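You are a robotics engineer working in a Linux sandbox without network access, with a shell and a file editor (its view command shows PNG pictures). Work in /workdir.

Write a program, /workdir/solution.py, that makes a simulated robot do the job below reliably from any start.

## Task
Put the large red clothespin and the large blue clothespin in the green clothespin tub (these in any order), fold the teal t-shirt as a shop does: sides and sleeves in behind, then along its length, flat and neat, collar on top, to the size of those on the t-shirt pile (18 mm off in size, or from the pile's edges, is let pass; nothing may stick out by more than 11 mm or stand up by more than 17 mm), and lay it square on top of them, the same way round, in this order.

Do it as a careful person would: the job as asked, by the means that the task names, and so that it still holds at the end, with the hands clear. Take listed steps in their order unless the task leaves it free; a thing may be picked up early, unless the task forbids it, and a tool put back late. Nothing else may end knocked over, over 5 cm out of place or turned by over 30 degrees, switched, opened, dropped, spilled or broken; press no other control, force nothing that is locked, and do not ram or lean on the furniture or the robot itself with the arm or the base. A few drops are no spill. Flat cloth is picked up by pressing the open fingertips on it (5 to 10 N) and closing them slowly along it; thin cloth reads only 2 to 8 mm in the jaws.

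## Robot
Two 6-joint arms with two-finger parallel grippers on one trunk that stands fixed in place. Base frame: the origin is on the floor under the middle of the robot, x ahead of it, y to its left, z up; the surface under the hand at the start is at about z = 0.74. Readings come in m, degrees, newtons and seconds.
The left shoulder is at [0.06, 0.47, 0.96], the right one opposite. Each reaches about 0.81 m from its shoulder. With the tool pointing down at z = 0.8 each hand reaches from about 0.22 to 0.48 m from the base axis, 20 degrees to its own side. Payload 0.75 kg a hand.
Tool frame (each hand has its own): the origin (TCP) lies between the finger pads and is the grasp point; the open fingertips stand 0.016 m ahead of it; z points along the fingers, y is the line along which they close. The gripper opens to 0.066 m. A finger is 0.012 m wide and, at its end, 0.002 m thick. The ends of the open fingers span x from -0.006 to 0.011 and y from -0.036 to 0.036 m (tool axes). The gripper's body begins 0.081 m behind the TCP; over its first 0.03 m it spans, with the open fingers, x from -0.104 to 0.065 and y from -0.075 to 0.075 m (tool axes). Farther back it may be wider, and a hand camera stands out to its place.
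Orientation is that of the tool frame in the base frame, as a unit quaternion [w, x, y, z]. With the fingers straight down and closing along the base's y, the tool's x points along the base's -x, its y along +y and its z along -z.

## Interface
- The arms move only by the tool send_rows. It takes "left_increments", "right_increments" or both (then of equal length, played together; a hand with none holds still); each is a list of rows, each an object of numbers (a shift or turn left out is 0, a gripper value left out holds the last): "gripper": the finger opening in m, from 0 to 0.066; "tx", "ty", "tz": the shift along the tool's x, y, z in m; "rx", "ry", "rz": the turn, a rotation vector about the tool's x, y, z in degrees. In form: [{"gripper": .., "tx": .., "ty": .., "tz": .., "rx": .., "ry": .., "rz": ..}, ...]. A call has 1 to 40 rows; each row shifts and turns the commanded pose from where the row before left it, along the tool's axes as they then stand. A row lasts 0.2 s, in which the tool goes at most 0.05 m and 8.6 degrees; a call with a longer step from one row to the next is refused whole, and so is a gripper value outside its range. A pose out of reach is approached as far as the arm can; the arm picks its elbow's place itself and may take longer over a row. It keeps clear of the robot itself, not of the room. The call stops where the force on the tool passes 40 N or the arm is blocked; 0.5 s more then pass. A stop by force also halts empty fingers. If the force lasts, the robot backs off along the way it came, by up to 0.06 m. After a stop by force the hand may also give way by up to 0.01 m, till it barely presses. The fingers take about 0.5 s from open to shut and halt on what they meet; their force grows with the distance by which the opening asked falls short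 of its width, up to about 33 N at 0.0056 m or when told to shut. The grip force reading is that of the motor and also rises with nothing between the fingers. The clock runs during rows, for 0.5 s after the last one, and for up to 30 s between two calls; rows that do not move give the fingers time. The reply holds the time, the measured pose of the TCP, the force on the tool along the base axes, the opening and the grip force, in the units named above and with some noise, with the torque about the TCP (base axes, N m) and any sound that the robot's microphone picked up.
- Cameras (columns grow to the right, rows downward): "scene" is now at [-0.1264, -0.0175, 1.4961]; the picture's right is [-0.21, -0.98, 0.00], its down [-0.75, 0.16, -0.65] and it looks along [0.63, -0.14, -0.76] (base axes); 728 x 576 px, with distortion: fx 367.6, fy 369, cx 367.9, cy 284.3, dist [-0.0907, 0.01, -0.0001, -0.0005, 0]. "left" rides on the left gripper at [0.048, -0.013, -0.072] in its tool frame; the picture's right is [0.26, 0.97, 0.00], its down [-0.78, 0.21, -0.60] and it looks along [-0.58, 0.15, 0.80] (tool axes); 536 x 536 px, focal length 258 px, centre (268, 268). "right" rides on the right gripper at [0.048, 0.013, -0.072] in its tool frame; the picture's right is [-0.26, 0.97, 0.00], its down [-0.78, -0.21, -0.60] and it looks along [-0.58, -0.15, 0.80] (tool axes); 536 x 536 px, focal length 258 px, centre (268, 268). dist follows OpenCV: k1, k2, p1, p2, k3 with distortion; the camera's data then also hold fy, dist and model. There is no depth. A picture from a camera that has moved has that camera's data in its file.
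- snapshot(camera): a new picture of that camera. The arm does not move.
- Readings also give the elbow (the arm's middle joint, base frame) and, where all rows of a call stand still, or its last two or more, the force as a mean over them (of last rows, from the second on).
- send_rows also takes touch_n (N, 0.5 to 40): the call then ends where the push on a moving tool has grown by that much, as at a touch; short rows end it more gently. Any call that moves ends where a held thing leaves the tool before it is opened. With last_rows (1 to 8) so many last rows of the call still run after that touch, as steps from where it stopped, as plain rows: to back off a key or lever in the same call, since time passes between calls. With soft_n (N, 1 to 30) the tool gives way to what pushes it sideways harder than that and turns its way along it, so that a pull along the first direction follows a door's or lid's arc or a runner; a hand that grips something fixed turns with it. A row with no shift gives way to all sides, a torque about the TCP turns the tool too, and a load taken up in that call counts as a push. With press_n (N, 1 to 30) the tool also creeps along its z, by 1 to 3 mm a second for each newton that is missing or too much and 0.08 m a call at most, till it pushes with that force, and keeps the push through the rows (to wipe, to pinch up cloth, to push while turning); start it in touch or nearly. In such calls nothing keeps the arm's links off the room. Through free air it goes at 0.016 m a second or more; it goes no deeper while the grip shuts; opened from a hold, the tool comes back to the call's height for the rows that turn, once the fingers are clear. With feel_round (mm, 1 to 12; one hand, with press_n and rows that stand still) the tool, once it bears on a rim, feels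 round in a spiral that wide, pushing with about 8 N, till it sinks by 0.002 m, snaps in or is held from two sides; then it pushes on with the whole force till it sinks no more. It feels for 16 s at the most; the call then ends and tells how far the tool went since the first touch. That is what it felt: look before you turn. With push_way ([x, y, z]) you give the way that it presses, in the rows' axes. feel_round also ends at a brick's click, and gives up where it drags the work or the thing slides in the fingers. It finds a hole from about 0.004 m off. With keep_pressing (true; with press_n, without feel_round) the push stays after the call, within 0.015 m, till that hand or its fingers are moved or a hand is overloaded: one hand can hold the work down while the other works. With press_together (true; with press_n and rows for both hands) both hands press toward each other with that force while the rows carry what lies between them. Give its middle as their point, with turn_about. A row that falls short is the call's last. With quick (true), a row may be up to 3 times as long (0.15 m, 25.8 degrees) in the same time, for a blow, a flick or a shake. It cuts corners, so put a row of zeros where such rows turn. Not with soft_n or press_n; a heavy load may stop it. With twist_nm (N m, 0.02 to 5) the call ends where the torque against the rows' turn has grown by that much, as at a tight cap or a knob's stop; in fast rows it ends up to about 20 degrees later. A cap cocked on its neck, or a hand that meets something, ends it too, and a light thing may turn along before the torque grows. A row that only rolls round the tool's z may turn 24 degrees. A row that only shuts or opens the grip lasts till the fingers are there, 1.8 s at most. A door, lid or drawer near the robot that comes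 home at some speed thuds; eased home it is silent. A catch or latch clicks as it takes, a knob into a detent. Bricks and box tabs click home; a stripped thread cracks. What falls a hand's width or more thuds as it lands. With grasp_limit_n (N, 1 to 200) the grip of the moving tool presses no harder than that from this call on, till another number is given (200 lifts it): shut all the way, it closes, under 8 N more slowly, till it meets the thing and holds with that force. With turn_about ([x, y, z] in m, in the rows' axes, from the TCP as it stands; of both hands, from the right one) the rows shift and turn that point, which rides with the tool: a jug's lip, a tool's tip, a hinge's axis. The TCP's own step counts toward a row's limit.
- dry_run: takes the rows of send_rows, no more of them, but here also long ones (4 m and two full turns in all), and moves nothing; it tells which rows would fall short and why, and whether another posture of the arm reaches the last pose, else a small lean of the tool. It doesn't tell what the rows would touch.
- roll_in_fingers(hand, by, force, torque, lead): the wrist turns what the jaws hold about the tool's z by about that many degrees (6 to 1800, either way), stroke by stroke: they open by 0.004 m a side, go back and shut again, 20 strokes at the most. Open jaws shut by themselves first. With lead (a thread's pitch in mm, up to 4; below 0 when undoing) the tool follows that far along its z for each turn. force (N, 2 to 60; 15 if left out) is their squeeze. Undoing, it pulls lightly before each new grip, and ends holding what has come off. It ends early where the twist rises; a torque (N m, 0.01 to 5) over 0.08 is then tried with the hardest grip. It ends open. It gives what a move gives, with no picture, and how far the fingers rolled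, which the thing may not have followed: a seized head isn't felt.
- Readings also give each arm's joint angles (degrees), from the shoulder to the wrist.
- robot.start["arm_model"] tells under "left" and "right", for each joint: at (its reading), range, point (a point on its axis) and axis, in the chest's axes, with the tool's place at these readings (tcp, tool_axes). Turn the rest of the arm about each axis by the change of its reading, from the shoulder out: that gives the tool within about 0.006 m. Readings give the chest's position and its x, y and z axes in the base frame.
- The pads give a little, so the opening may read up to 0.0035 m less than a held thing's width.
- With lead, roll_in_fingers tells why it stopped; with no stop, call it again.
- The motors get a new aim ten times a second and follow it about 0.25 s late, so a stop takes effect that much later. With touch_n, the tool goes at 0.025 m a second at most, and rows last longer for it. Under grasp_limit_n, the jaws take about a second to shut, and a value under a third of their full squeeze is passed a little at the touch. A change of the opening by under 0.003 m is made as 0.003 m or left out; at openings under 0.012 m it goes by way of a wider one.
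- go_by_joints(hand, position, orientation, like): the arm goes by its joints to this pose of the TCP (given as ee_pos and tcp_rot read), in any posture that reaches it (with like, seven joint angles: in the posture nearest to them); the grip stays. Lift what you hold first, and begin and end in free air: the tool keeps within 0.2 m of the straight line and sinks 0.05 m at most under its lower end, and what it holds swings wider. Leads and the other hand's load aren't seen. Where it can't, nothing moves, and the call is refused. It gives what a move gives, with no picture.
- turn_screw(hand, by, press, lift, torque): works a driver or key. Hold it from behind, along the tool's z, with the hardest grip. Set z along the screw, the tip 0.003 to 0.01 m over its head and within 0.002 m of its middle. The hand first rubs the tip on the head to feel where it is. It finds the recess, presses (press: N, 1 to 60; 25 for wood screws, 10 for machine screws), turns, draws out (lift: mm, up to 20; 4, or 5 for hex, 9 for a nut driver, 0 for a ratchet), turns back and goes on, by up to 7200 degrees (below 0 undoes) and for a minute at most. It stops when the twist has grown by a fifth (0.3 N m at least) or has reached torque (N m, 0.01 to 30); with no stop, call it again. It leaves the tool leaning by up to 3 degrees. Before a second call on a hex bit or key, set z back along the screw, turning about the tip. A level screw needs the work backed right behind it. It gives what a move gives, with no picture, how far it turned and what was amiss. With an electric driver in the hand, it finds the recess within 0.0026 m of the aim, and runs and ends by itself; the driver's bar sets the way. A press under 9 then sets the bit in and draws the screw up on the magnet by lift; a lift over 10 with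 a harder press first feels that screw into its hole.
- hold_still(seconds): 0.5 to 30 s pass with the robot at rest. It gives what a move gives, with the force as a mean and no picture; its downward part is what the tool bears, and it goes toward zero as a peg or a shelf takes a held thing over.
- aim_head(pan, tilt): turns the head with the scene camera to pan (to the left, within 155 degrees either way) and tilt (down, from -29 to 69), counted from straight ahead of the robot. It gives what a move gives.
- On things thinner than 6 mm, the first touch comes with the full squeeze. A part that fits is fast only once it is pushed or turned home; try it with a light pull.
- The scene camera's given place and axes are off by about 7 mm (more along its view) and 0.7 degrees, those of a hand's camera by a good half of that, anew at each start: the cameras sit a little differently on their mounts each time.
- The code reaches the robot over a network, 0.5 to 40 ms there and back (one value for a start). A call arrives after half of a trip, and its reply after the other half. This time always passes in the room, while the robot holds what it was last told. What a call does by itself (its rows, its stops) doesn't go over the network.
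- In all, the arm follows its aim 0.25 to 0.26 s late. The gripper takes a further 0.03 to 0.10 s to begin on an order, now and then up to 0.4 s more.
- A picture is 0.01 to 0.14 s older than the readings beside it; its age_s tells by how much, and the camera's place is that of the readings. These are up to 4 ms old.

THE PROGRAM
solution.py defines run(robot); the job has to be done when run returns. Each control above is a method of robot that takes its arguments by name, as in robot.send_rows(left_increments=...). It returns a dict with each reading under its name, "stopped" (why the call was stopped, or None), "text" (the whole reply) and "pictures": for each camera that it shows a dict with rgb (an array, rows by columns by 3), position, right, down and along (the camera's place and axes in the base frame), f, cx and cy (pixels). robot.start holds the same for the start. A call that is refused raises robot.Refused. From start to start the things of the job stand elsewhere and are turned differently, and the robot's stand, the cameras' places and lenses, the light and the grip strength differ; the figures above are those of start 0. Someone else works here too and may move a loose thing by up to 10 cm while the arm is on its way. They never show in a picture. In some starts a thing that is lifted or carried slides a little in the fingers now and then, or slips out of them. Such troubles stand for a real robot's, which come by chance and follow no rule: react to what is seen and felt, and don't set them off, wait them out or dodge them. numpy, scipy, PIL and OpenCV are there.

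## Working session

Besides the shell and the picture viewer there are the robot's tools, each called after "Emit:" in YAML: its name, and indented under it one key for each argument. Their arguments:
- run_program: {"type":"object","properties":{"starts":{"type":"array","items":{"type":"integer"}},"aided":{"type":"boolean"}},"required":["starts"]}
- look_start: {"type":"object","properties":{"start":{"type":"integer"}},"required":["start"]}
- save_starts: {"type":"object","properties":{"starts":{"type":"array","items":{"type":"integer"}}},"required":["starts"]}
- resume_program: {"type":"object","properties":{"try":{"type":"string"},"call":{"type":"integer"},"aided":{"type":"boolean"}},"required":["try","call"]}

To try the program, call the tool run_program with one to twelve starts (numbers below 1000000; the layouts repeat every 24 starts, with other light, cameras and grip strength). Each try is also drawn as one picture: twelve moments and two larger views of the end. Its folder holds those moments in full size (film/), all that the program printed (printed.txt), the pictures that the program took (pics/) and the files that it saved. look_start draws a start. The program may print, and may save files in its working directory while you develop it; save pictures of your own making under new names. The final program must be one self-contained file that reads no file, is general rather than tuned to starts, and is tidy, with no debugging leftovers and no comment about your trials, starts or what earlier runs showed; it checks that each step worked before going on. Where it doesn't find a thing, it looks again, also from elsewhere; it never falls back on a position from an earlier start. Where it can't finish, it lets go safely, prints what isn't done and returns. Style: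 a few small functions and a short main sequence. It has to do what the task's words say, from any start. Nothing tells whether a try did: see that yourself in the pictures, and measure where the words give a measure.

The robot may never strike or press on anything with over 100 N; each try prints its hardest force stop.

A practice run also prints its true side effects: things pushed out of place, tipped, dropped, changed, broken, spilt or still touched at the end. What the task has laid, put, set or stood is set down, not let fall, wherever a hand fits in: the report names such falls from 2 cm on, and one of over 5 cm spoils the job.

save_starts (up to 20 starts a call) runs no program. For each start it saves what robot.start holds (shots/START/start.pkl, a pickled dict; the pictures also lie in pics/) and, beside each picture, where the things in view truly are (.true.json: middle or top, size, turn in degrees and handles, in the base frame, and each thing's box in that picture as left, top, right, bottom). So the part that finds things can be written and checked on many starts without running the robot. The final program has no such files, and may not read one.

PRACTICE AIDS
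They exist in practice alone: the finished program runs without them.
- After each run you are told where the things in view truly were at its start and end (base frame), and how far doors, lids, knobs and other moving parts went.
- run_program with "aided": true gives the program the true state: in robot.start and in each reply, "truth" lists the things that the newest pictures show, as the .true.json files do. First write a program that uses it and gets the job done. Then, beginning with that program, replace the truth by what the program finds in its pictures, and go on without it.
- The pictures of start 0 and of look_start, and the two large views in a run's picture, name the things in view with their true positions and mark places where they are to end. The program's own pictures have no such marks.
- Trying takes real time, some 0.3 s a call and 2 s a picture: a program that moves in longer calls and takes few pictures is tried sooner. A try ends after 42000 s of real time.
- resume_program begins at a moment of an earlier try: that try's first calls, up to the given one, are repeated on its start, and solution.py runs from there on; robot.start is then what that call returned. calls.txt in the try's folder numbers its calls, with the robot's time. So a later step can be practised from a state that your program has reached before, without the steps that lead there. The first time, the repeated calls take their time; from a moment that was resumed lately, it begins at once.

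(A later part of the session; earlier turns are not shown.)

```bash
cd /workdir && cat src/c_arms.py
```

```text
# ---------------------------------------------------------------- the arms

def leg(poses, opening=None, step=0.045, rows=1):
    """A straight move of hands to their poses; hands that are only named stay where they are."""
    return poses if isinstance(poses, dict) else dict.fromkeys(poses), opening, step, rows


def rows_needed(start, goal, step):
    way = np.linspace(start, goal, 5)
    turn = 4 * max(np.degrees((rot(a).inv() * rot(b)).magnitude()) for a, b in zip(way, way[1:]))
    return int(np.ceil(max(np.linalg.norm((goal - start)[:3]) / step, turn / 8)))


def row(start, goal):
    back = rot(start).inv()
    numbers = *back.apply((goal - start)[:3]), *(back * rot(goal)).as_rotvec(degrees=True)
    return dict(zip(('tx', 'ty', 'tz', 'rx', 'ry', 'rz'), map(float, numbers)))


class Arms:
    """The robot, with the poses that it was last told and what is known of its cameras' errors."""

    def __init__(self, robot):
        self.robot, self.reading, self.errors = robot, robot.start, []
        self.aim = {h: self.pose(h) for h in HANDS}
        pictures = robot.start['pictures']
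        self.white = {camera: white_of(pic['rgb']) for camera, pic in pictures.items()}
        self.mount = {h: mount_error(pictures[h], self.pose(h), self.width(h)) for h in HANDS}

    def pose(self, hand):
        turn = Rot.from_quat(np.roll(self.reading[hand + '_tcp_rot'], -1))
        return pose_from(hand, self.reading[hand + '_ee_pos'], turn)

    def width(self, hand):
        return min(self.reading[hand + '_grip_width'], 0.066)

    def holds(self, hand):
        return 0.0008 < self.width(hand) < 0.02

    def look(self, camera='scene'):
        pic = {**self.robot.snapshot(camera=camera)['pictures'][camera], 'camera': camera, 'white': self.white[camera]}
        if camera == 'scene':
            error = np.median(self.errors[-7:] or [np.zeros(3)], axis=0)
        else:
            error = self.mount[camera] @ [pic['right'], pic['down'], pic['along']]
        return {**pic, 'error': error, 'position': pic['position'] + error}

    def learn(self, pic, off):
        """Notes that a hand found a thing so far from where the picture showed it."""
        if pic['camera'] == 'scene' and np.linalg.norm(off) < 0.035:
            self.errors.append(pic['error'] + off)

    def play(self, *legs):
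        """Plays the legs one after the other; a leg that is out of reach is followed as far as it goes."""
        rows = {h: [] for h in HANDS if any(h in poses for poses, *_ in legs)}
        widths, ends_at = {h: self.width(h) for h in rows}, [0]
        for poses, opening, step, count in legs:
            goals = {h: self.aim[h] if poses.get(h) is None else poses[h] for h in rows}
            count = max(count, *(rows_needed(self.aim[h], goals[h], step) for h in rows))
            for h in rows:
                way = np.linspace(self.aim[h], goals[h], count + 1)
                rows[h] += map(row, way, way[1:])
                if h in poses and opening is not None and abs(opening - widths[h]) > 0.001:
                    for one, width in zip(rows[h][-count:], np.linspace(widths[h], opening, count + 1)[1:]):
                        one['gripper'] = widths[h] = float(width)
            self.aim.update(goals)
            ends_at.append(ends_at[-1] + count)
        for first in range(0, ends_at[-1], 40):
            self.reading = self.robot.send_rows(**{h + '_increments': rows[h][first:first + 40] for h in rows})
            short = re.search(r'out of reach.*?row (\d+)', self.reading['text'])
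            if short or self.reading['stopped']:
                self.aim.update({h: self.pose(h) for h in rows})
                need(not self.reading['stopped'], self.reading['stopped'])
                done = np.searchsorted(ends_at, first + int(short[1]))
                return self.play(leg(list(legs[done - 1][0]), legs[done - 1][1]), *legs[done:])


def raised(poses, by):
    return {h: moved(h, pose, UP * by) for h, pose in poses.items()}


def park(arms, hands=HANDS):
    arms.play(leg(raised({h: arms.aim[h] for h in hands}, 0.07)),
              leg({h: pose_at([0.33, 0.5 * SIDE[h], 1.0], 0) for h in hands}))


def let_go(arms, opening=0.035, hands=HANDS):
    arms.play(leg({h: shifted(arms.aim[h], UP * 0.003) for h in hands}, opening, rows=2))
    park(arms, hands)


def trail(arms, hand):
    """Lets the cloth hang from one hand and draws it out over the table toward that hand's side."""
    side, yaw = SIDE[hand], arms.aim[hand][3]
    way = ((0.44, 0.05, 1.0), (0.42, -0.07, 1.28), (0.42, -0.07, 1.28), (0.4, 0.17, 1.07), (0.38, 0.38, 0.86))
    arms.play(*(leg({hand: reach(hand, [x, y * side, z], near_angle(yaw, -40 * side, 360), 20)}, rows=2) for x, y, z in way))


def put_down(arms):
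    """After a miss: lowers whatever is still held, lets go and clears the view."""
    holding = [h for h in HANDS if arms.holds(h)]
    with suppress(Miss):
        if len(holding) == 1 and arms.aim[holding[0]][2] > 0.87:
            let_go(arms, hands=[OTHER[holding[0]]])
            trail(arms, holding[0])
        if holding:
            arms.play(leg({h: moved(h, arms.aim[h], UP * min(0, 0.765 - arms.aim[h][2])) for h in holding}, step=0.02))
    with suppress(Miss):
        let_go(arms)


def attempt(arms, tries, step, *args):
    for tries_left in reversed(range(tries)):
        try:
            return step(arms, *args)
        except Miss:
            put_down(arms)
            if not tries_left:
                raise


# ---------------------------------------------------------------- clothespins and tub

def find(arms, colour, site):
    """A picture that shows a rigid thing, and its place; the hands' cameras help where the head's does not see it."""
    for camera in ('scene', *HANDS):
        if camera in HANDS:
            arms.play(leg({camera: reach(camera, [0.42, 0.22 * SIDE[camera], 1.05], 0)}))
        pic = arms.look(camera)
        if camera in HANDS:
            park(arms, [camera])
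        place = locate(pic, colour, GRID[:, GRID[0, :, 1] < site.left])
        if place:
            return pic, place
    raise Miss(f'nothing {colour} is seen')


def take(arms, pose, lift, thinnest):
    poses = {'left': shifted(pose, at(arms.aim['left'] - arms.pose('left'), 0) * 0.5)}
    arms.play(leg(raised(poses, 0.03)), leg(poses, step=0.015), leg(['left'], 0.0), leg(raised(poses, lift), step=0.03))
    need(thinnest < arms.width('left') < 0.022, 'the grip is empty')


def take_pin(arms, site, colour):
    """Comes down on a clothespin, looking at it again from two heights, and lifts it."""
    def on_pin(middle, yaw):
        return reach('left', at(middle, 0.757), near_angle(yaw, radial('left', middle)))

    pic, seen = find(arms, colour, site)
    pin = seen
    for height in (0.09, 0.035):
        poses = {'left': on_pin(*pin)}
        arms.play(leg(raised(poses, 0.09), 0.045), leg(raised(poses, height)))
        pin = locate(arms.look('left'), colour, pin[0] + square(90, CELL))
        need(pin, f'the {colour} clothespin is not where it was seen')
    arms.learn(pic, pin[0] - seen[0])
    take(arms, on_pin(*pin), 0.075, 0.01)


def over_tub(arms, site, tub, pose_for, opening=None):
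    """Brings the left hand over the tub and follows it if it has been moved meanwhile."""
    for _ in range(4):
        arms.play(leg(raised({'left': pose_for(*tub)}, 0.07), opening))
        before, tub = tub, locate(arms.look(), 'green', tub[0] + square(100, CELL), 0.3)
        if tub is None:
            arms.play(leg({'left': reach('left', [0.32, site.left - 0.08, 0.85])}))
            tub = find(arms, 'green', site)[1]
        elif apart(before[0], tub[0]) < 0.025 and abs(near_angle(before[1] - tub[1], 0)) < 15:
            return tub
    raise Miss('the tub is not where it was seen')


def stow_pin(arms, site, colour, aside):
    def in_lane(middle, yaw):
        yaw = near_angle(yaw, radial('left', middle))
        pose = reach('left', at(middle + unit(yaw + 90) * aside, 0.759), yaw)
        return moved('left', pose, at(pose[4:], 0) * 0.0002)

    pic, tub = find(arms, 'green', site)
    if in_tub(pic, tub, colour):
        return
    take_pin(arms, site, colour)
    tub = over_tub(arms, site, tub, in_lane)
    need(arms.holds('left'), f'the {colour} clothespin slipped out')
    poses = {'left': shifted(in_lane(*tub), at(arms.aim['left'] - arms.pose('left'), 0) * 0.5)}
    arms.play(leg(raised(poses, 0.06)), leg(poses, step=0.02), leg(['left'], rows=3), leg(['left'], 0.025, rows=2),
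              leg(raised(poses, 0.09)))
    need(in_tub(arms.look('left'), tub, colour), f'the {colour} clothespin is not in the tub')
    park(arms, ['left'])


def carry_tub(arms, site, goal):
    """Carries the tub by its nearer long wall, just clear of the table."""
    def on_wall(middle, yaw):
        way = radial('left', (middle + goal) / 2)
        wall = middle - unit(near_angle(yaw + 90, way)) * 0.046
        pose = moved('left', reach('left', at(wall, 0.777), near_angle(yaw, way)), goal - middle)
        return shifted(pose, middle - goal)

    tub = over_tub(arms, site, find(arms, 'green', site)[1], on_wall, 0.035)
    take(arms, on_wall(*tub), 0.015, 0.0008)
    poses = {'left': shifted(on_wall(*tub), goal - tub[0])}
    arms.play(leg(raised(poses, 0.015), step=0.03), leg(poses))
    let_go(arms, hands=['left'])
    need(apart(find(arms, 'green', site)[1][0], goal) < 0.035, 'the tub is not where it should be')
```

```bash
cd /workdir && cat src/d_shirt.py
```

```text
# ---------------------------------------------------------------- pinching cloth

def on_cloth(hand, point, yaw=None):
    """The fingertips on a point of the table, leaning if they can so that both touch it."""
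    way = radial(hand, point)
    if yaw is not None and abs(near_angle(yaw, way) - way) < 40:
        way = near_angle(yaw, way)
    pose = reach(hand, point + UP * (TABLE + 0.012), yaw, toward=way)
    return shifted(pose, point + UP * TABLE - tips(pose))


def sunk(poses, opening, depth):
    """The poses with their lower fingertips this far below what they stand on."""
    return {h: landed(pose, opening, tips(pose)[2] - depth) for h, pose in poses.items()}


def hover(arms, poses, opening):
    """Holds the open hands just over the cloth and corrects their poses for what the arms lag."""
    low = sunk(poses, opening, 0)
    arms.play(leg(raised(low, 0.075), opening), leg(raised(low, 0.027)))
    return {h: shifted(pose, (arms.aim[h] - arms.pose(h))[:3] * [0.6, 0.6, 0.8]) for h, pose in poses.items()}


def nip(arms, poses, opening, least):
    """Presses the open fingertips on the cloth and closes them slowly along it, harder where they catch too little."""
    hands = list(poses)
    for press in (0.012, 0.018, 0.025):
        arms.play(leg(sunk(poses, opening, -0.015), opening), leg(sunk(poses, opening, press - 0.003), step=0.015),
                  leg(sunk(poses, 0.014, press + 0.003), 0.014, rows=3), leg(sunk(poses, 0, press), 0.0))
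        poses = {h: pose for h, pose in poses.items() if arms.width(h) < least}
        if not poses or press > 0.02:
            break
        opening = min(opening + 0.007, 0.066)
        arms.play(leg(sunk(poses, 0, 0), 0.03, rows=2), leg(sunk(poses, opening, -0.03), opening))
    need(all(map(arms.holds, hands)), 'the fingers caught no cloth')


def pinch(arms, scene, points, yaws=None, least=0.0015):
    """Takes the cloth at these points, which each hand looks for again from close by."""
    poses = hover(arms, {h: on_cloth(h, point, yaws and yaws[h]) for h, point in points.items()}, 0.042)
    for hand, point in points.items():
        off = offset(scene, arms.look(hand), point + UP * (TABLE + 0.006), 'teal')
        arms.learn(scene, off)
        poses[hand] = shifted(poses[hand], off)
    nip(arms, poses, 0.042, least)
    return {h: at(tips(pose), 0) for h, pose in poses.items()}


def carry(arms, *legs):
    arms.play(*legs)
    need(all(map(arms.holds, HANDS)), 'the t-shirt slipped out')


# ---------------------------------------------------------------- laying the shirt out

def lay_toward(arms, site):
    """Lifts the shirt between both hands and lays it down toward the robot."""
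    left, right = (at(tips(arms.aim[h]), 0) for h in HANDS)
    span, angle, yaws = apart(left, right), near_angle(heading(left - right), 90, 360), {h: arms.aim[h][3] for h in HANDS}

    def hold(point, z, part=1.0, lean=0):
        turn = (92 - angle) * part
        return leg(pair(point, span, angle + turn, z, {h: yaws[h] + turn / 2 for h in HANDS}, lean), step=0.04)

    carry(arms, hold((left + right) / 2, 0.9, 0.1), hold([0.48, site.y + 0.06], 1.15, 0.55, 20),
          hold([0.68, site.y], 1.2, lean=20), leg(HANDS, rows=2),
          *(hold([site.near + x, site.y], z) for x, z in ((0.36, 1.1), (0.18, 0.91), (0.04, 0.79), (0, 0.768))))
    let_go(arms)


def take_trailing(arms, holder, angle):
    """Draws the shirt out with one hand and takes the tip that trails with the other."""
    trail(arms, holder)
    scene = arms.look()
    outline = cloth(scene)
    pinch(arms, scene, {OTHER[holder]: inward(tip(outline, angle), outline, 0.012)})


def spread(arms, site, scene, outline, twice):
    """Draws a heap out by a tip, takes the tip that trails and lays the shirt down between the two."""
    first = inward(tip(outline, 85), outline, 0.016)
    if apart(first, SHOULDER['left']) > 0.695:
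        pinch(arms, scene, {'right': first})
        carry_on = reach('right', [0.45, 0.08, 0.775], arms.aim['right'][3])
        arms.play(leg(raised({'right': arms.aim['right']}, 0.05)), leg({'right': carry_on}, step=0.03))
        let_go(arms, hands=['right'])
        scene = arms.look()
        outline = cloth(scene)
        first = inward(tip(outline, 85), outline, 0.016)
    pinch(arms, scene, {'left': first}, {'left': heading(first - outline.mean(0)) - 105})
    take_trailing(arms, 'left', -90 if twice else -50)
    if twice:
        arms.play(leg({'left': moved('left', arms.aim['left'], -UP * 0.09)}))
        let_go(arms, hands=['left'])
        take_trailing(arms, 'right', 90)
    lay_toward(arms, site)


def turn_over(arms, site, scene, outline):
    """Lays a shirt that is spread askew down anew, by its far tip and the end that lies farther from it."""
    far = tip(outline, 0)
    end = max(tip(outline, 90), tip(outline, -90), key=lambda point: apart(point, far))
    points = sorted((inward(point, outline, 0.012) for point in (far, end)), key=lambda point: -point[1])
    pinch(arms, scene, dict(zip(HANDS, points)))
    lay_toward(arms, site)


def lay_by_hem(arms, site, scene, outline, angle):
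    """Lets the shirt hang from the hem's corners and lays it down away from the robot."""
    corners = [inward(tip(outline, angle + 180 + aside), outline, 0.008) for aside in (-45, 45)]
    points = pinch(arms, scene, dict(zip(HANDS, sorted(corners, key=lambda point: -point[1]))))
    span, end = apart(*points.values()), min(site.near + 0.39, 0.685)
    way = ((0.47, 1.0, 20), (0.32, 1.27, 35), (0.2, 1.27, 35), (0.2, 1.27, 35), (0.28, 1.16, 25),
           (end - 0.17, 0.91, 20), (end - 0.04, 0.79, 20), (end, 0.765, 20))
    carry(arms, *(leg(pair([x, site.y * (0.7 - x) / 0.5], span, 90, z, lean=lean), rows=2) for x, z, lean in way))
    let_go(arms)


def lay_by_side(arms, site, scene, outline, angle, side):
    """Takes one side by hem and shoulder and lays it nearest to the robot, the collar to the right."""
    corner, angle = side_line(outline, angle, side)
    u, v = unit(angle), unit(angle + 90) * side
    hem = corner - v * 0.016 + u * (ends(outline, corner, angle, -0.022 * side)[0] + 0.016)
    shoulder = corner - v * 0.027 + u * (ends(outline, corner, angle, -0.022 * side)[1] - 0.014)
    while apart(hem, SHOULDER['left']) > 0.68 and apart(hem, corner) < 0.08:
        hem = hem + u * 0.003
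    while shoulder[0] < site.near and apart(shoulder, corner) > 0.33:
        shoulder = shoulder - u * 0.003
    pinch(arms, scene, {'left': hem, 'right': shoulder})
    lay_toward(arms, site)


def fold_lines(outline, angle):
    """The frame of a shirt that lies crosswise, taken from its far edge, and its neck (or None)."""
    corner, angle = side_line(outline, angle, 1)
    origin = corner - unit(angle + 90) * BODY_WIDTH / 2
    return origin, angle, collar(outline, origin, angle)


def next_move(scene, outline, moves):
    """The step and its arguments that bring the shirt nearer to lying flat and crosswise, front up."""
    (angle, misfit), size = hem_angle(outline), area(outline)
    if misfit < 0.0105 and abs(angle + 90) < 30 and size > 0.11:
        origin, angle, neck = fold_lines(outline, angle)
        ready = size > 0.14 and misfit < 0.008 and neck is not None and abs((neck - origin) @ unit(angle + 90)) < 0.035
        return None if ready and front_rib(scene, neck, angle) > 0.052 else (lay_by_side, angle, 1)
    if misfit < 0.008 and abs(angle + 180) < 30 and np.ptp(outline @ unit(angle)) > 0.435:
        return lay_by_side, angle, -1
    if misfit < (0.011 if size > 0.085 else 0.008) and abs(near_angle(angle, 0)) < 60:
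        return lay_by_hem, angle
    return (turn_over,) if size > 0.075 and np.ptp(outline[:, 1]) > 0.42 else (spread, bool(moves))


def lay_out(arms, site):
    moves = []
    while len(moves) < 16:
        scene = arms.look()
        outline = cloth(scene)
        move = next_move(scene, outline, moves)
        if move is None:
            return scene
        step, *args = (spread, True) if moves[-3:] == [move[0]] * 3 else move
        moves.append(step)
        with suppress(Miss):
            attempt(arms, 1, step, site, scene, outline, *args)
    raise Miss('the t-shirt does not come to lie flat')


# ---------------------------------------------------------------- folding

def take_far_fold(arms, scene):
    """Lifts the shirt at hem and shoulder by the line on which its far side is to fold; returns that line's length."""
    outline = cloth(scene)
    origin, angle, neck = fold_lines(outline, hem_angle(outline)[0])
    u, v = unit(angle), unit(angle + 90)
    at_hem, at_shoulder = FAR_FOLD['left'], FAR_FOLD['right'] + np.clip((neck - origin) @ v, -0.02, 0.02)
    points = {'left': origin + v * at_hem + u * (ends(outline, origin, angle, at_hem)[0] + 0.014),
              'right': origin + v * at_shoulder + u * (ends(outline, origin, angle, at_shoulder)[1] - 0.017)}
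    yaws = {'left': angle, 'right': angle + 180}
    points = pinch(arms, scene, points, yaws, 0.0033)
    span = apart(*points.values()) + 0.014
    carry(arms, leg(pair(sum(points.values()) / 2 - v * 0.04, span, angle + 180, 0.9, yaws), step=0.035))
    return span


def far_fold_at(site, span, x, z, backs=(0, 0), step=0.03):
    """The held line so far beyond the strip's near edge and above the table."""
    u, v = unit(STRIP_ANGLE), unit(STRIP_ANGLE + 90)
    return leg({h: reach(h, at(site.strip, TABLE + z) + u * along + v * (x + FAR_FOLD[h] - 0.19 - back), STRIP_ANGLE + 90 - 90 * SIDE[h])
                for h, along, back in zip(HANDS, (-0.228, span - 0.228), backs)}, step=step)


def lay_in_z(arms, site, span, wider):
    """Lets the shirt hang from its far fold and lays it down in a Z, so that both sides go in behind."""
    def hold(x, z, step, more=wider, backs=(0, 0.016)):
        return far_fold_at(site, span, x + more, z + more, backs, step)

    carry(arms, far_fold_at(site, span, 0.15, 0.2, step=0.04), hold(0.205, 0.413, 0.04, 0), leg(HANDS, rows=2),
          hold(0.115, 0.358, 0.027, 0), hold(0.035, 0.278, 0.027, 0), hold(-0.05, 0.198, 0.027), hold(-0.035, 0.168, 0.027),
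          hold(0.074, 0.116, 0.022, backs=(0, 0)), hold(0.13, 0.066, 0.022, backs=(0, 0)),
          far_fold_at(site, span, 0.19 + 2 * wider, 0.028, step=0.022))


def fold_sides(arms, site, scene):
    span, wider = take_far_fold(arms, scene), STRIP_WIDTH - 0.193
    for _ in range(4):
        lay_in_z(arms, site, span, wider)
        lack = STRIP_WIDTH - np.diff(edges(cloth(arms.look(), TABLE + 0.008), site.strip, STRIP_ANGLE, (-0.04, 0.04))).mean()
        if abs(lack) < 0.005:
            break
        wider += np.clip(0.8 * lack, -0.015, 0.015)
    let_go(arms, 0.022)


def edges(outline, origin, angle, stations):
    """How far to the left of a line the outline's right and left edges lie, at these distances along it."""
    return np.array([ends(outline, origin + unit(angle) * along, angle + 90, 0) for along in stations])


def strip_of(scene):
    """Outline, direction and cross-fold middle of the shirt with its sides folded in."""
    outline = cloth(scene, TABLE + 0.008)
    corners, angles = zip(*(side_line(outline, STRIP_ANGLE, side, 0.08, 0.36) for side in (1, -1)))
    origin, angle = np.mean(corners, 0), np.mean(angles)
    length = ((outline - origin) @ unit(angle)).max()
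    need(length > SHIRT_LENGTH - 0.03 and np.ptp(outline @ unit(angle + 90)) < PILE_WIDTH + 0.03, 'the sides are not folded in')
    middle = origin + unit(angle) * (length / 2 + 0.006)
    return outline, angle, middle + unit(angle + 90) * (edges(outline, middle, angle, (-0.04, 0.04)).mean() - 0.002)


def take_middle(arms, angle, middle):
    """Pinches all layers of the strip on its cross fold, the hands leaning apart to come close together."""
    v = unit(angle + 90)
    for span in np.arange(GRIP_SPAN, 0.14, 0.004):
        poses = {h: straddling(h, at(middle, TABLE) + v * s * span / 2 - unit(radial(h, middle)) * 0.005, angle, 38, 0, (1, 5, 5))
                 for h, s in SIDE.items()}
        if sum(SIDE[h] * (pose[:3] + rot(pose).apply(GRIPPER_CORNER)) for h, pose in poses.items()) @ v > 0.008:
            break
    nip(arms, hover(arms, poses, BITE), BITE, 0.0056)


class Hang:
    """The strip as it hangs folded in half between the hands."""

    def __init__(self, arms, angle, middle):
        v = unit(angle + 90)
        self.asides = {h: (tips(arms.pose(h)) - middle) @ v for h in HANDS}
        self.outs = {h: -SIDE[h] * np.degrees(np.arcsin(rot(arms.aim[h]).apply(UP) @ v)) for h in HANDS}
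        self.roll, self.wider = 22, 0.013

    def at(self, point, z, angle, pitch=0, roll=1.0, part=1.0, step=0.03):
        return leg({h: straddling(h, at(point, z) + unit(angle + 90) * (self.asides[h] + SIDE[h] * part * self.wider / 2), angle,
                                  self.outs[h] + roll * self.roll, pitch, (1, 1.2, 3)) for h in HANDS}, step=step)

    def over(self, pile, along, height, pitch, roll=1.0, step=0.022):
        return self.at(pile[0] + unit(pile[1]) * (along - PILE_LENGTH / 2), PILE_TOP + height, pile[1], pitch, roll, step=step)


def lift_middle(arms, hang, angle, middle, pile):
    turn = pile[1] - angle
    carry(arms, hang.at(middle, 0.82, angle, roll=0, part=0.5, step=0.02),
          hang.at([0.37, middle[1] - 0.03], 0.99, angle + turn * 0.2, 8, 0.1), hang.at([0.41, 0.03], 1.055, angle + turn * 0.55, 15, 0.2),
          hang.at([0.47, -0.06], 1.06, angle + turn * 0.9, 28, 0.6))


def drape(arms, hang, pile):
    """Lets the hanging ends down behind the pile's far edge and draws the fold nearly to its near edge."""
    carry(arms, hang.over(pile, 0.278, 0.272, 38, step=0.035), leg(HANDS, rows=2), hang.over(pile, 0.278, 0.215, 36),
          hang.over(pile, 0.23, 0.195, 32), hang.over(pile, 0.167, 0.15, 26), hang.over(pile, 0.1, 0.088, 19, 0.8),
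          hang.over(pile, 0.055, 0.048, 15, 0.6), hang.over(pile, 0.03, 0.028, 14, 0.5, 0.015))


def lay_on_pile(arms, strip, pile):
    """Lifts the strip, which folds it in half, and draws it over the pile with the hem's half below."""
    _, angle, middle = strip
    take_middle(arms, angle, middle)
    hang, aim = Hang(arms, angle, middle), pile
    lift_middle(arms, hang, angle, middle, pile)
    for tries_left in (2, 1, 0):
        drape(arms, hang, aim)
        outline = cloth(arms.look(), PILE_TOP + 0.018)
        aside = edges(outline, *pile, (0.06, 0.085)).mean()
        if abs(aside) < 0.008 or not tries_left:
            break
        aim = aim[0] - unit(pile[1] + 90) * np.clip(0.7 * aside, -0.015, 0.015), pile[1]
        carry(arms, hang.over(aim, 0.1, 0.13, 20, 0.8, 0.04), hang.over(aim, 0.18, 0.21, 31, step=0.04))
    short = np.percentile((outline - pile[0]) @ unit(pile[1]), 3) + 0.094
    poses = hang.over(aim, 0.03 - np.clip(short, 0, 0.032), 0.023, 14, 0.5)[0]
    arms.play(leg({h: shifted(pose, at(arms.aim[h] - arms.pose(h), 0) * 0.8) for h, pose in poses.items()}, step=0.01))
    leave_fold(arms)
    pat_flat(arms, *pile)


def leave_fold(arms):
    arms.play(leg(HANDS, 0.03, rows=3),
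              leg({h: moved(h, arms.aim[h], UP * 0.007 - rot(arms.aim[h]).apply(UP) * 0.035) for h in HANDS}, step=0.014))
    park(arms)


def pat_flat(arms, middle, yaw):
    """Presses the fold and then the rest of the folded shirt down with the open fingertips."""
    spots = ((-0.095, -0.045, 0), (-0.095, 0.045, 0), (-0.075, 0, 0), (-0.05, -0.08, 90), (0.04, -0.085, 90),
             (0.04, 0.085, 90), (-0.05, 0.08, 90), (-0.04, 0, 0), (0.02, 0, 0))
    legs = []
    for u, v, turn in spots:
        pose = reach('right', at(middle + unit(yaw) * u + unit(yaw + 90) * v, 0.8), yaw + turn)
        above, down = ({'right': landed(pose, 0.066, PILE_TOP + height)} for height in (0.054, 0.002))
        legs += [leg(above, 0.066), leg(down, step=0.02), leg(['right']), leg(above)]
    arms.play(leg(raised(legs[0][0], 0.05)), *legs)
    park(arms, ['right'])


# ---------------------------------------------------------------- the pile

def see_pile(arms, colour='orange', z=PILE_TOP - 0.01):
    arms.play(leg({'right': reach('right', [0.6, -0.6, 1.12], 0)}))
    return cloth(arms.look(), z, colour, GRID[GRID[:, 0, 0] < 0.85][:, GRID[0, :, 1] < 0.05])


def push_pile(arms, pile, goal, lean, lag):
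    """Pushes the pile's side with both fingertips, along the arc that ends at the goal."""
    (centre, yaw), turn = pile, goal[1] - pile[1]
    chord = (goal[0] - centre) / np.sinc(turn / 360)
    along, across = chord @ unit(yaw + turn / 2), chord @ unit(yaw + turn / 2 + 90)
    side = np.copysign(1, across)
    lever = np.clip((0.008 * np.radians(turn) - side * PILE_WIDTH / 2 * along) / (side * max(abs(across), 0.01)), -0.06, 0.06)

    def at_side(part, gap, height=0.002):
        now, mean = yaw + turn * part, yaw + turn * part / 2
        point = centre + (unit(mean) * along + unit(mean + 90) * across) * part * np.sinc(part * turn / 360)
        point = point + unit(now) * lever - unit(now + 90) * side * (PILE_WIDTH / 2 + gap)
        pose = moved('right', pose_at(at(point, 0.76), now + 90 * side, lean, now + 90 * side), toward=now)
        opening = min(0.066, 0.007 / (1e-6 + abs(rot(pose).apply([0, 1, 0])[2])))
        pose = landed(tips_over(pose, point), opening, TABLE + 0.002)
        return leg({'right': moved('right', pose, UP * (height - 0.002))}, opening, 0.02 if height < 0.01 else 0.045)

    arms.play(at_side(0, 0.043, 0.12), at_side(0, 0.043), *(at_side(part, 0.012 - (0.012 + lag) * part) for part in np.linspace(0, 1, 8)),
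              at_side(1, 0.037), at_side(1, 0.037, 0.12))


def move_pile(arms, pile, goal, covered=False):
    """The pile goes square to the side that is pushed, so a long way is made of two arcs."""
    for _ in range(5):
        way, stage = goal[0] - pile[0], goal
        if abs(way @ unit(pile[1] + 90)) < 0.02:
            break
        if np.linalg.norm(way) > 0.19:
            yaw = np.clip(2 * near_angle(heading(way) - 90, 0) - (pile[1] + goal[1]) / 2, -33, 33)
            stage = pile[0] + unit((pile[1] + yaw) / 2 + 90) * way[1] * 0.55, yaw
        push_pile(arms, pile, stage, *((22, 0.011) if covered else (15, 0.003)))
        pile = box(see_pile(arms, 'teal', PILE_TOP + 0.012) if covered else see_pile(arms))
    return pile


def fold_onto_pile(arms, site):
    fold_sides(arms, site, lay_out(arms, site))
    strip = strip_of(arms.look())
    home = box(see_pile(arms))
    pile = move_pile(arms, home, (at([max(0.408, site.near + 0.115), strip[0][:, 1].min() - 0.108], 0), 17))
    try:
        attempt(arms, 1, lay_on_pile, strip, pile)
    except Miss:
        move_pile(arms, pile, home)
        raise
    return pile, home


# ---------------------------------------------------------------- the job

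class Site:
    """The table's left edge, and the nearest x and the middle y of the room in which the shirt is laid out."""

    def __init__(self, arms):
        front, self.left = table_edges(arms.look())
        self.near = max(0.285, front + 0.028)
        self.strip = at([max(0.405, front + 0.165), min(0.14, self.left - 0.26)], 0)
        self.y = np.clip(see_pile(arms)[:, 1].max() + 0.29, 0, 0.06)
        park(arms, ['right'])


def run(robot):
    arms = Arms(robot)
    todo = ['put the clothespins in the tub', 'fold the t-shirt onto the pile', 'put the pile back', 'put the tub back']
    try:
        robot.aim_head(pan=0, tilt=46)
        park(arms)
        site = Site(arms)
        attempt(arms, 4, stow_pin, site, 'red', -0.014)
        attempt(arms, 4, stow_pin, site, 'blue', 0.014)
        todo.pop(0)
        tub_home = find(arms, 'green', site)[1][0]
        aside = min(0.43, site.left - 0.08)
        attempt(arms, 3, carry_tub, site, at([0.83 - 0.4 * aside, aside], 0))
        pile, home = attempt(arms, 3, fold_onto_pile, site)
        todo.pop(0)
        move_pile(arms, pile, home, covered=True)
        todo.pop(0)
        attempt(arms, 3, carry_tub, site, tub_home)
    except (Miss, robot.Refused) as trouble:
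        put_down(arms)
        print(f'Not done: {"; ".join(todo)} ({trouble})')
```

```bash
cd /workdir && cat dev/hooks.py; echo ------; cat dev/x.py; echo ------; cat dev/x025.py; echo -----; cat /tmp/g.py; echo -----; cat /tmp/m3.py; echo ----; cat /tmp/g2.py
```

```text
# ================================================================ development hooks
import sys, time
LAYOUT = {(0.553, 0.215): 0, (0.531, 0.215): 1, (0.615, 0.159): 2, (0.46, 0.087): 3, (0.554, 0.218): 4, (0.544, 0.256): 5, (0.586, 0.096): 6, (0.534, 0.153): 7, (0.541, 0.194): 8, (0.449, 0.037): 9, (0.465, 0.265): 10, (0.522, 0.044): 11, (0.604, 0.17): 12, (0.545, 0.276): 13, (0.592, 0.271): 14, (0.564, 0.336): 15, (0.532, 0.129): 16, (0.576, 0.312): 17, (0.461, 0.0): 18, (0.631, 0.127): 19, (0.571, 0.119): 20, (0.639, 0.137): 21, (0.577, 0.123): 22, (0.463, 0.253): 23}
DEV = type('Dev', (), dict(n=0, t0=time.time(), truth=None, tags={}, arms=None, layout=None, pile={}))

def log(*a):
    with open('log.txt', 'a') as f: f.write(' '.join(str(np.round(x, 3)) if isinstance(x, (np.ndarray, float)) else str(x) for x in a) + '\n')

class Spy:
    def __init__(s, robot): s.robot, s.start, s.Refused = robot, robot.start, robot.Refused
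    def __getattr__(s, name):
        def call(**kw):
            r = getattr(s.robot, name)(**kw); DEV.n += 1
            for t in r.get('truth', []):
                if 'teal' in t['name']: DEV.truth = t
                if 'folded' in t['name']: DEV.pile[t['name'].split()[1]] = t
            if name == 'send_rows':
                A = DEV.arms; A.reading = r
                for h in HANDS:
                    if h + '_increments' in kw:
                        p = A.pose(h)
                        log(f"#{DEV.n} t={r['t']} r={time.time()-DEV.t0:.0f} {h[0]} {np.round(p[:3],3)} {np.round(p[3:]).astype(int)} err={np.round((p-A.aim[h])[:3]*1000).astype(int)} F={r[h+'_wrist_force']} w={A.width(h)}")
                x = ' | '.join(l for l in r['text'].split('\n') if not l.startswith(('left_', 'right_', 'chest', 'head', 'stops so far', 'left joints', 'right joints', 't:')))
                if x: log('   !!', x[:220])
            return r
        return call

_look, _init = Arms.look, Arms.__init__
def _new_init(s, robot):
    DEV.arms = s; _init(s, robot)
def _new_look(s, camera='scene', tag=None):
    pic = _look(s, camera)
    if tag is None:
        f = sys._getframe(1)
        while f.f_code.co_name in ('hover', 'pinch', 'wrapped'): f = f.f_back
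        name = f.f_code.co_name.replace('_', '') + ('' if camera == 'scene' else camera[0].upper())
        DEV.tags[name] = DEV.tags.get(name, -1) + 1; tag = f'{name}{DEV.tags[name]}'
    t = DEV.truth
    log(f"#{DEV.n} snap {camera} {tag}", *([f"own={t['own_corners']} neck={t['neck']} open={t['lies_open']} top={t['top_z']}", t.get('corners') if tag.startswith('end') else ''] if t and camera == 'scene' else []), pic['error'] if camera == 'scene' else '')
    if camera == 'scene' and DEV.pile and not tag.startswith(('find', 'overtub', 'layout', 'spread', 'take', 'foldsides')):
        log('   PILE', tag, {k: [b for a, b in v.items() if a not in ('name', 'box', 'size')] for k, v in DEV.pile.items()})
    np.savez_compressed(f'tag_{tag}.npz', **{k: np.array(v) for k, v in pic.items() if k in ('white', 'rgb', 'position', 'right', 'down', 'along', 'f', 'fy', 'cx', 'cy', 'dist')})
    return pic
Arms.look, Arms.__init__ = _new_look, _new_init

def brief(x):
    if isinstance(x, np.ndarray): return np.round(x, 3).tolist() if x.size < 7 else '[..]'
    if isinstance(x, (float, np.floating)): return round(float(x), 3)
    if isinstance(x, dict): return 'pic' if 'rgb' in x else {k: brief(v) for k, v in x.items()}
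    if isinstance(x, (tuple, list)): return [brief(v) for v in x]
    if isinstance(x, Arms): return 'A'
    if hasattr(x, '__name__'): return x.__name__
    return brief(vars(x)) if hasattr(x, '__dict__') else x

def trace(name, enter=True):
    f = globals()[name]
    def wrapped(*a, **k):
        if enter: log('>>', name, brief(a[1:]))
        try: r = f(*a, **k)
        except Miss as m:
            log('MISS', name, m); raise
        if r is not None or not enter: log('<<', name, brief(r))
        return r
    wrapped.__name__ = name; globals()[name] = wrapped

def start_tracing():
    for n in 'stow_pin carry_tub spread turn_over lay_by_hem lay_by_side fold_sides take_middle lay_on_pile push_pile put_down pinch'.split(): trace(n)
    for n in 'locate in_tub offset hem_angle fold_lines front_rib box strip_of table_edges'.split(): trace(n, False)

_run = run
def run(robot):
    T = {t['name']: t for t in robot.start.get('truth', [])}
    if 'peg tub' in T: DEV.layout = LAYOUT.get(tuple(T['peg tub']['top'][:2]))
    if 'experiment' in globals(): experiment()
    start_tracing()
    _run(Spy(robot))
------

def experiment():
    global attempt, leave_fold, edges, fold_sides, take_far_fold, take_middle, pat_flat, Hang
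    L = DEV.layout; K = {0: 0, 1: 1, 3: 2, 4: 3, 5: 4, 6: 5, 23: 6, 10: 7, 15: 8, 16: 9, 17: 10, 7: 11}.get(L, 0)
    _edges, _leave, _sides, _far, _pat = edges, leave_fold, fold_sides, take_far_fold, pat_flat
    state = {}
    def edges(*a):
        e = _edges(*a); log('   edges', sys._getframe(1).f_code.co_name, (e * 1000).astype(int).tolist()); return e
    def packet(arms, pile, tag):
        o = cloth(arms.look('scene', tag), PILE_TOP + 0.014)
        e = _edges(o, pile[0], pile[1], (-0.1, -0.05, 0, 0.05, 0.085)); f = _edges(o, pile[0], pile[1] - 90, (-0.08, -0.055, 0, 0.055, 0.08))
        log('PACKET', tag, 'R', (e[:, 0] * 1000).astype(int), 'L', (e[:, 1] * 1000).astype(int), 'near', (f[:, 0] * 1000).astype(int), 'far', (f[:, 1] * 1000).astype(int))
    def shot(arms, name, angle, middle, cams=('left', 'right', 'scene')):
        for cam in cams: arms.look(cam, f'{name}{cam[0].upper()}')
        F = np.array([unit(angle), unit(angle + 90), UP]); r = arms.reading
        log('STAGE', name, repr({h: dict(tip=np.round(F @ (tips(arms.pose(h)) - middle) * 1000, 1).tolist(), aim=np.round(F @ (tips(arms.aim[h]) - middle) * 1000, 1).tolist(),
            y=np.round(F @ rot(arms.pose(h)).apply([0, 1, 0]), 3).tolist(), F=np.round(F @ r[h + '_wrist_force'], 1).tolist(), M=np.round(F @ r[h + '_moment'], 2).tolist(), w=arms.width(h)) for h in HANDS}))
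    def staged(arms, angle, middle, name, press=0.012, slide=0.0, du=0.0):
        u, v = unit(angle), unit(angle + 90); log('TRIAL', name, round(angle, 2), np.round(middle, 4).tolist(), press, slide, du)
        for span in np.arange(GRIP_SPAN, 0.14, 0.004):
            poses = {h: straddling(h, at(middle, TABLE) + v * s * span / 2 + u * s * du / 2 - unit(radial(h, middle)) * (0.0 if slide else 0.005), angle, 38, 0, (1, 5, 5)) for h, s in SIDE.items()}
            if sum(SIDE[h] * (pose[:3] + rot(pose).apply(GRIPPER_CORNER)) for h, pose in poses.items()) @ v > 0.008: break
        poses = hover(arms, poses, BITE); shot(arms, name + 'h', angle, middle, ('left', 'right'))
        low = {h: shifted(p, -unit(radial(h, middle)) * slide) for h, p in poses.items()}
        arms.play(leg(sunk(poses, BITE, -0.015), BITE), leg(sunk(poses, BITE, -0.003)), leg(sunk(low, BITE, press - 0.003), step=0.015)); shot(arms, name + 'p', angle, middle)
        arms.play(leg(sunk(low, 0.036, press), 0.036, rows=2)); shot(arms, name + 'm', angle, middle)
        arms.play(leg(sunk(low, 0.014, press + 0.003), 0.014, rows=2), leg(sunk(low, 0, press), 0.0)); shot(arms, name + 'c', angle, middle)
        need(all(map(arms.holds, HANDS)), 'the fingers caught no cloth')
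        hang = Hang(arms, angle, middle)
        carry(arms, hang.at(middle, 0.82, angle, roll=0, part=0.5, step=0.02), hang.at(middle, 0.85, angle, roll=0, part=0.5, step=0.02)); shot(arms, name + 'u', angle, middle)
        return hang
    def take_middle(arms, angle, middle):
        state['hang'] = staged(arms, angle, middle, 'F', du=0.0035)
    _Hang = Hang
    def Hang(*a): return state.pop('hang') if 'hang' in state else _Hang(*a)
    def take_far_fold(arms, scene):
        if 'again' not in state:
            state['span'] = _far(arms, scene); return state['span']
        angle, middle = state.pop('again'); u, v = unit(angle), unit(angle + 90)
        o = cloth(scene, TABLE + 0.008); along = (o - middle) @ u; a0, a1 = np.percentile(along, 4), along.max()
        f0 = _edges(o, middle, angle, (a0 + 0.025,))[0, 1] - 0.007; f1 = _edges(o, middle, angle, (a1 - 0.055,))[0, 1] - 0.009
        pts = {'left': middle + v * f0 + u * (ends(o, middle, angle, f0 - 0.008)[0] + 0.016), 'right': middle + v * f1 + u * (ends(o, middle, angle, f1 - 0.008)[1] - 0.018)}
        yaws = {'left': angle, 'right': angle + 180}
        got = pinch(arms, scene, {'left': pts['left']}, yaws, 0.0033)
        got['left'] = got['left'] - u * 0.11
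        arms.play(leg({'left': moved('left', arms.aim['left'], UP * 0.04)}), leg({'left': moved('left', arms.aim['left'], UP * 0.04 - u * 0.11)}, step=0.03))
        got.update(pinch(arms, scene, {'right': pts['right']}, yaws, 0.0033))
        carry(arms, leg(pair(sum(got.values()) / 2 - v * 0.02, state['span'] - 0.04, angle + 180, 0.86, yaws), step=0.035),
              leg(pair(sum(got.values()) / 2 - v * 0.04, state['span'], angle + 180, 0.92, yaws), step=0.035))
        return state['span']
    def fold_sides(arms, site, scene):
        _sides(arms, site, scene)
        if state.get('tried'): return
        state['tried'] = True
        for name, shift, kw in (('A', 0, {}), ('B', 0, dict(press=0.022)), ('C', 0, dict(slide=0.008)), ('D', -0.012, {})):
            _, angle, middle = strip_of(arms.look('scene', name + 's')); middle = middle + unit(angle) * shift
            hang = staged(arms, angle, middle, name, **kw)
            arms.play(hang.at(middle - unit(angle) * 0.04, 0.775, angle, roll=0, part=0.5)); let_go(arms)
            state['again'] = angle, middle
            _sides(arms, site, arms.look('scene', name + 'r'))
    def leave_fold(arms):
        f = sys._getframe(1).f_locals; pile = f['pile']; log('HANG', brief(f['hang']))
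        packet(arms, pile, 'pulled'); _leave(arms); packet(arms, pile, 'end0')
        c, yaw = pile; u, v = unit(yaw), unit(yaw + 90)
        o = cloth(arms.look('scene', 'end0b'), PILE_TOP + 0.014); mid = _edges(o, c, yaw, (-0.09, -0.07)).mean()
        nu, nv = (at(DEV.truth['neck'], 0) - c) @ np.c_[u, v]; off = mid - nv; way = np.copysign(max(abs(off), 0.02) + 0.004, off)
        p = c + u * 0.055 + v * (nv + np.sign(off) * 0.065) if K % 2 else c + u * (nu - 0.022) + v * nv
        log('DRAG', 'shoulder' if K % 2 else 'neck', np.array([mid, nu, nv, way]))
        pose = tips_over(reach('right', at(p, 0.8), yaw), p); z = lambda h, by=0: {'right': landed(shifted(pose, v * by), 0.03, h)}
        arms.play(leg(z(0.88), 0.03), leg(z(0.83))); pose = shifted(pose, at(arms.aim['right'] - arms.pose('right'), 0) * 0.6)
        arms.play(leg(z(0.785), step=0.02)); arms.play(leg(['right'], 0.0, rows=2)); arms.look('right', 'dragR')
        arms.play(leg(z(0.822), step=0.02), leg(z(0.822, way), step=0.012), leg(z(0.805, way))); arms.look('scene', 'dragged')
        arms.play(leg(['right'], 0.025, rows=2)); park(arms, ['right']); packet(arms, pile, 'end1')
    def pat_flat(arms, *pile):
        _pat(arms, *pile); packet(arms, pile, 'end2')
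    _attempt = attempt
    def attempt(arms, tries, step, *args):
        return _attempt(arms, 2 if step.__name__ == 'fold_onto_pile' else tries, step, *args)
------

def experiment():
    global STRIP_WIDTH, GRIP_SPAN, attempt, leave_fold, edges
    L = DEV.layout; k = {0: 0, 1: 1, 3: 2, 4: 3, 5: 4, 6: 5, 23: 6, 10: 7, 15: 8, 16: 9, 17: 10, 7: 11}.get(L, 0)
    STRIP_WIDTH, GRIP_SPAN = ((0.18, 0.086), (0.19, 0.086), (0.2, 0.086), (0.18, 0.108))[k % 4]
    for h in HANDS: FAR_FOLD[h] += (STRIP_WIDTH - 0.19) / 2
    log('VARIANT', STRIP_WIDTH, GRIP_SPAN)
    _edges, _leave = edges, leave_fold
    def edges(*a):
        e = _edges(*a); log('   edges', sys._getframe(1).f_code.co_name, (e * 1000).astype(int).tolist()); return e
    def packet(arms, pile, tag):
        o = cloth(arms.look('scene', tag), PILE_TOP + 0.014)
        e = _edges(o, pile[0], pile[1], (-0.1, -0.05, 0, 0.05, 0.085)); f = _edges(o, pile[0], pile[1] - 90, (-0.08, -0.055, 0, 0.055, 0.08))
        log('PACKET', tag, 'R', (e[:, 0] * 1000).astype(int), 'L', (e[:, 1] * 1000).astype(int), 'near', (f[:, 0] * 1000).astype(int), 'far', (f[:, 1] * 1000).astype(int))
    def side_views(arms, pile, n):
        c, yaw = pile
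        with suppress(Miss):
            P = {h: pose_at(at(c + unit(yaw + 90) * s * 0.3, 0.778), yaw - 90 * s, 28, yaw - 90 * s) for h, s in SIDE.items()}
            arms.play(leg({h: moved(h, p, UP * 0.1) for h, p in P.items()}, 0.066), leg({h: moved(h, p) for h, p in P.items()}))
            arms.look('left', f'sideL{n}'); arms.look('right', f'sideR{n}')
            park(arms)
    def pat(arms, pile, spots, turn):
        c, yaw = pile; legs = []
        for u, v in spots:
            p = reach('right', at(c + unit(yaw) * u + unit(yaw + 90) * v, 0.8), yaw + turn)
            legs += [leg({'right': landed(p, 0.066, 0.835)}, 0.066), leg({'right': landed(p, 0.066, 0.783)}, step=0.02), leg(['right']), leg({'right': landed(p, 0.066, 0.835)})]
        arms.play(leg(raised(legs[0][0], 0.05)), *legs)
        arms.play(leg(raised(legs[0][0], 0.07)))
    def leave_fold(arms):
        f = sys._getframe(1).f_locals; pile = f['pile']; log('HANG', brief(f['hang']))
        packet(arms, pile, 'pulled')
        _leave(arms); packet(arms, pile, 'end0'); side_views(arms, pile, 0)
        pat(arms, pile, [(-0.1, -0.045), (-0.1, 0.045), (-0.08, 0)], 0); arms.look('scene', 'pat0')
        pat(arms, pile, [(-0.05, -0.08), (0.04, -0.085), (0.04, 0.085), (-0.05, 0.08)], 90); arms.look('scene', 'pat1')
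        pat(arms, pile, [(-0.04, 0), (0.02, 0)], 0); park(arms, ['right']); packet(arms, pile, 'end1'); side_views(arms, pile, 1)
    _attempt = attempt
    def attempt(arms, tries, step, *args):
        return _attempt(arms, 1 if step.__name__ == 'fold_onto_pile' else tries, step, *args)
-----
import re,sys,glob,numpy as np
U=lambda a:np.array([np.cos(np.radians(a)),np.sin(np.radians(a))])
run=sys.argv[1]
def trials(s):
    L=open(f'/workdir/runs/{run}_start{s}/log.txt').read()
    for m in re.finditer(r'TRIAL (\w) (\S+) (\[.*?\])',L):
        n,a,c=m[1],float(m[2]),np.array(eval(m[3]))[:2]; rest=L[m.end():]; F=lambda p:(np.array(p)[...,:2]-c)@np.c_[U(a),U(a+90)]*1000
        st={k:eval(re.search(rf'STAGE {n}{k} (.*)',rest)[1]) for k in 'hpmcu' if re.search(rf'STAGE {n}{k} ',rest)}
        tr={}
        b=re.findall(r'snap scene \S+ own=(\[\[.*?\]\]) neck=(\[.*?\])',L[:m.start()])[-1]; tr['h']=F(eval(b[0])+[eval(b[1])])
        for k in 'pmcu':
            q=re.search(rf'snap scene {n}{k}S own=(\[\[.*?\]\]) neck=(\[.*?\])',rest)
            if q: tr[k]=F(eval(q[1])+[eval(q[2])])
        yield n,a,c,st,tr
if __name__=='__main__':
  for s in (0,1,3,4,5,6,7,10,15,16,17,23):
    for n,a,c,st,tr in trials(s):
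        print(s,n,'uL',[round(st[k]['left']['tip'][0]) for k in st],'uR',[round(st[k]['right']['tip'][0]) for k in st],'w',st['c']['left']['w'],st['c']['right']['w'],'Fz',st['p']['left']['F'][2],st['p']['right']['F'][2],end=' | ')
        for k in 'pmcu':
            d=tr[k]-tr['h']; print(k,'hem',np.round(d[:2].mean(0)).astype(int),'neck',np.round(d[4]).astype(int),end=' ')
        print()
-----
import sys; sys.argv=['','026']; sys.path[:0]=['/workdir/dev','/tmp']
from view import *
import types,g,pickle
from scipy.optimize import least_squares
from scipy.spatial.transform import Rotation as Rot
S=types.ModuleType('S'); exec(''.join(open(f'/workdir/src/{f}.py').read() for f in ('a_geometry','b_sight')),S.__dict__)
def rays(p,uv):
    uv=np.asarray(uv,float); d=(uv[...,:1]-p['cx'])/p['f']*p['right']+(uv[...,1:]-p['cy'])/p['f']*p['down']+p['along']; return d/np.linalg.norm(d,axis=-1,keepdims=True)
def masks(p):
    rgb=cv2.GaussianBlur(p['rgb'].astype(np.float32),(0,0),0.8)/p['white']; h,s,v=cv2.split(cv2.cvtColor(rgb,cv2.COLOR_RGB2HSV))
    return (h>160)&(h<205)&(s>0.22)&(v>0.1),(v>0.45)&(s<0.25),(v<0.42)&(s<0.25)
def other_tips(p,pred,dark):
    out=[]
    lab=cv2.connectedComponents(dark.astype(np.uint8))[1]
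    # search a common shift: two thin dark wedges pointing up (image is upside down)
    d=cv2.GaussianBlur(dark.astype(np.float32),(0,0),1.0); best=[]
    def score(q):
        sc=0
        sh=np.stack(np.meshgrid(np.arange(-30,31),np.arange(-28,29)),-1)
        return sh
    return out
res={}
for s in (0,1,3,4,5,6,7,10,15,16,17,23):
  for n,a,c,st,tr in g.trials(s):
    u,v=S.unit(a),S.unit(a+90); row={}
    for h,o in (('left','right'),('right','left')):
        p=tagged(f'/workdir/runs/026_start{s}',n+'h'+h[0].upper()); teal,white,dark=masks(p); sg=S.SIDE[h]
        # own-side edge of the strip, rectified
        us=np.arange(-0.07,0.071,0.002); vs=np.arange(0.04,0.15,0.0005)
        pts=S.at(c,0.743)+us[:,None,None]*u+sg*vs[None,:,None]*v; px=S.project(p,pts); ok=(px>1).all(-1)&(px<534).all(-1); T=teal[px[...,1].clip(0,535).astype(int),px[...,0].clip(0,535).astype(int)]; W=white[px[...,1].clip(0,535).astype(int),px[...,0].clip(0,535).astype(int)]
        E=[]
        for i in range(len(us)):
            j=np.flatnonzero(T[i]&ok[i])
            if len(j) and j[-1]+6<len(vs) and ok[i,j[-1]+6] and not dark[int(px[i,j[-1]+6,1]),int(px[i,j[-1]+6,0])]: E.append((us[i],sg*vs[j[-1]]))
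        E=np.array(E); k=np.polyfit(E[:,0],E[:,1],1) if len(E)>8 else [np.nan]*2
        # other hand's fingertips
        t=np.array(st['h'][o]['tip'])/1000; P=S.at(c,0)+u*t[0]+v*t[1]+S.UP*t[2]
        g_u,g_z=np.meshgrid(np.arange(-0.06,0.0601,0.0005),np.arange(0.06,-0.04,-0.0005)); plane=P+g_u[...,None]*u+g_z[...,None]*S.UP
        im=S.view_of(p,plane); row[h]=dict(edge=np.degrees(k[0]),ev=k[1],n=len(E),span=(E[0,0],E[-1,0]) if len(E) else None,im=im)
    res[s,n]=row
pickle.dump(res,open('/tmp/res.pkl','wb'))
ims=[]
for (s,n),row in res.items():
    print(s,n,*[f"{h[0]} edge {r['edge']:5.1f} at {r['ev']*1000:5.0f} n {r['n']}" for h,r in row.items()])
    if n in 'AF':
      for h,r in row.items():
        im=np.clip(r['im'].clip(0)**0.7*250,0,255).astype(np.uint8)[:,:,::-1].copy(); im[120,::4]=(0,0,255); im[::4,[58,182]]=(0,0,255); cv2.putText(im,f'{s}{n}{h[0]}',(3,15),0,0.5,(0,255,255),1); ims.append(im)
cv2.imwrite('/tmp/m.png',np.vstack([np.hstack(ims[k:k+8]) for k in range(0,len(ims),8)]))
----
import sys; sys.argv=['', '026']; sys.path.insert(0,'/tmp')
from g import *
def rigid(A,B):
    a,b=A.mean(0),B.mean(0); H=(A-a).T@(B-b); t=np.arctan2(H[0,1]-H[1,0],H[0,0]+H[1,1]); R=np.array([[np.cos(t),-np.sin(t)],[np.sin(t),np.cos(t)]])
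    return np.degrees(t),lambda p:(np.array(p)-a)@R.T+b
for s in (0,1,3,4,5,6,7,10,15,16,17,23):
    L=open(f'/workdir/runs/026_start{s}/log.txt').read()
    for n,a,c,st,tr in trials(s):
        du=lambda k: st[k]['left']['tip'][0]-st[k]['right']['tip'][0]; sp=st['c']['left']['tip'][1]-st['c']['right']['tip'][1]
        out=f"{s:2} {n} span {sp:.0f} du h {du('h'):5.1f} p {du('p'):5.1f} c {du('c'):5.1f} u {du('u'):5.1f}"
        for k in 'cu':
            th,fh=rigid(tr['h'][:2],tr[k][:2]); tc,fc=rigid(tr['h'][2:],tr[k][2:])
            out+=f" | {k}: rot hem {th:5.1f} col {tc:5.1f}"
            if k=='c': r=np.degrees(((tr[k]-tr['h'])[4,1]-(tr[k]-tr['h'])[:2,1].mean())/420); out+=f" all {r:5.1f} mat {du('c')+np.radians(r)*sp:5.1f}"
            else: out+=f" off {(fc([60,0])-fh([-60,0]))[1]:5.1f}"
        if n=='F':
            m=re.search(r'snap scene end0 own=(\[\[.*?\]\]) neck=(\[.*?\])',L); P=eval(re.search(r'PILE end0 (.*)',L)[1]); A=P['orange'][1]+90; cc=np.array(P['orange'][0][:2])
            F=lambda p:np.round((np.array(p)[...,:2]-cc)@np.c_[U(A),U(A+90)]*1000).astype(int); H=F(eval(m[1]))[:2]; N=F(eval(m[2]))
            out+=f"  SKEW {N[1]-H[:,1].mean():.0f} hem {H.tolist()} neck {N}"
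        print(out)
```

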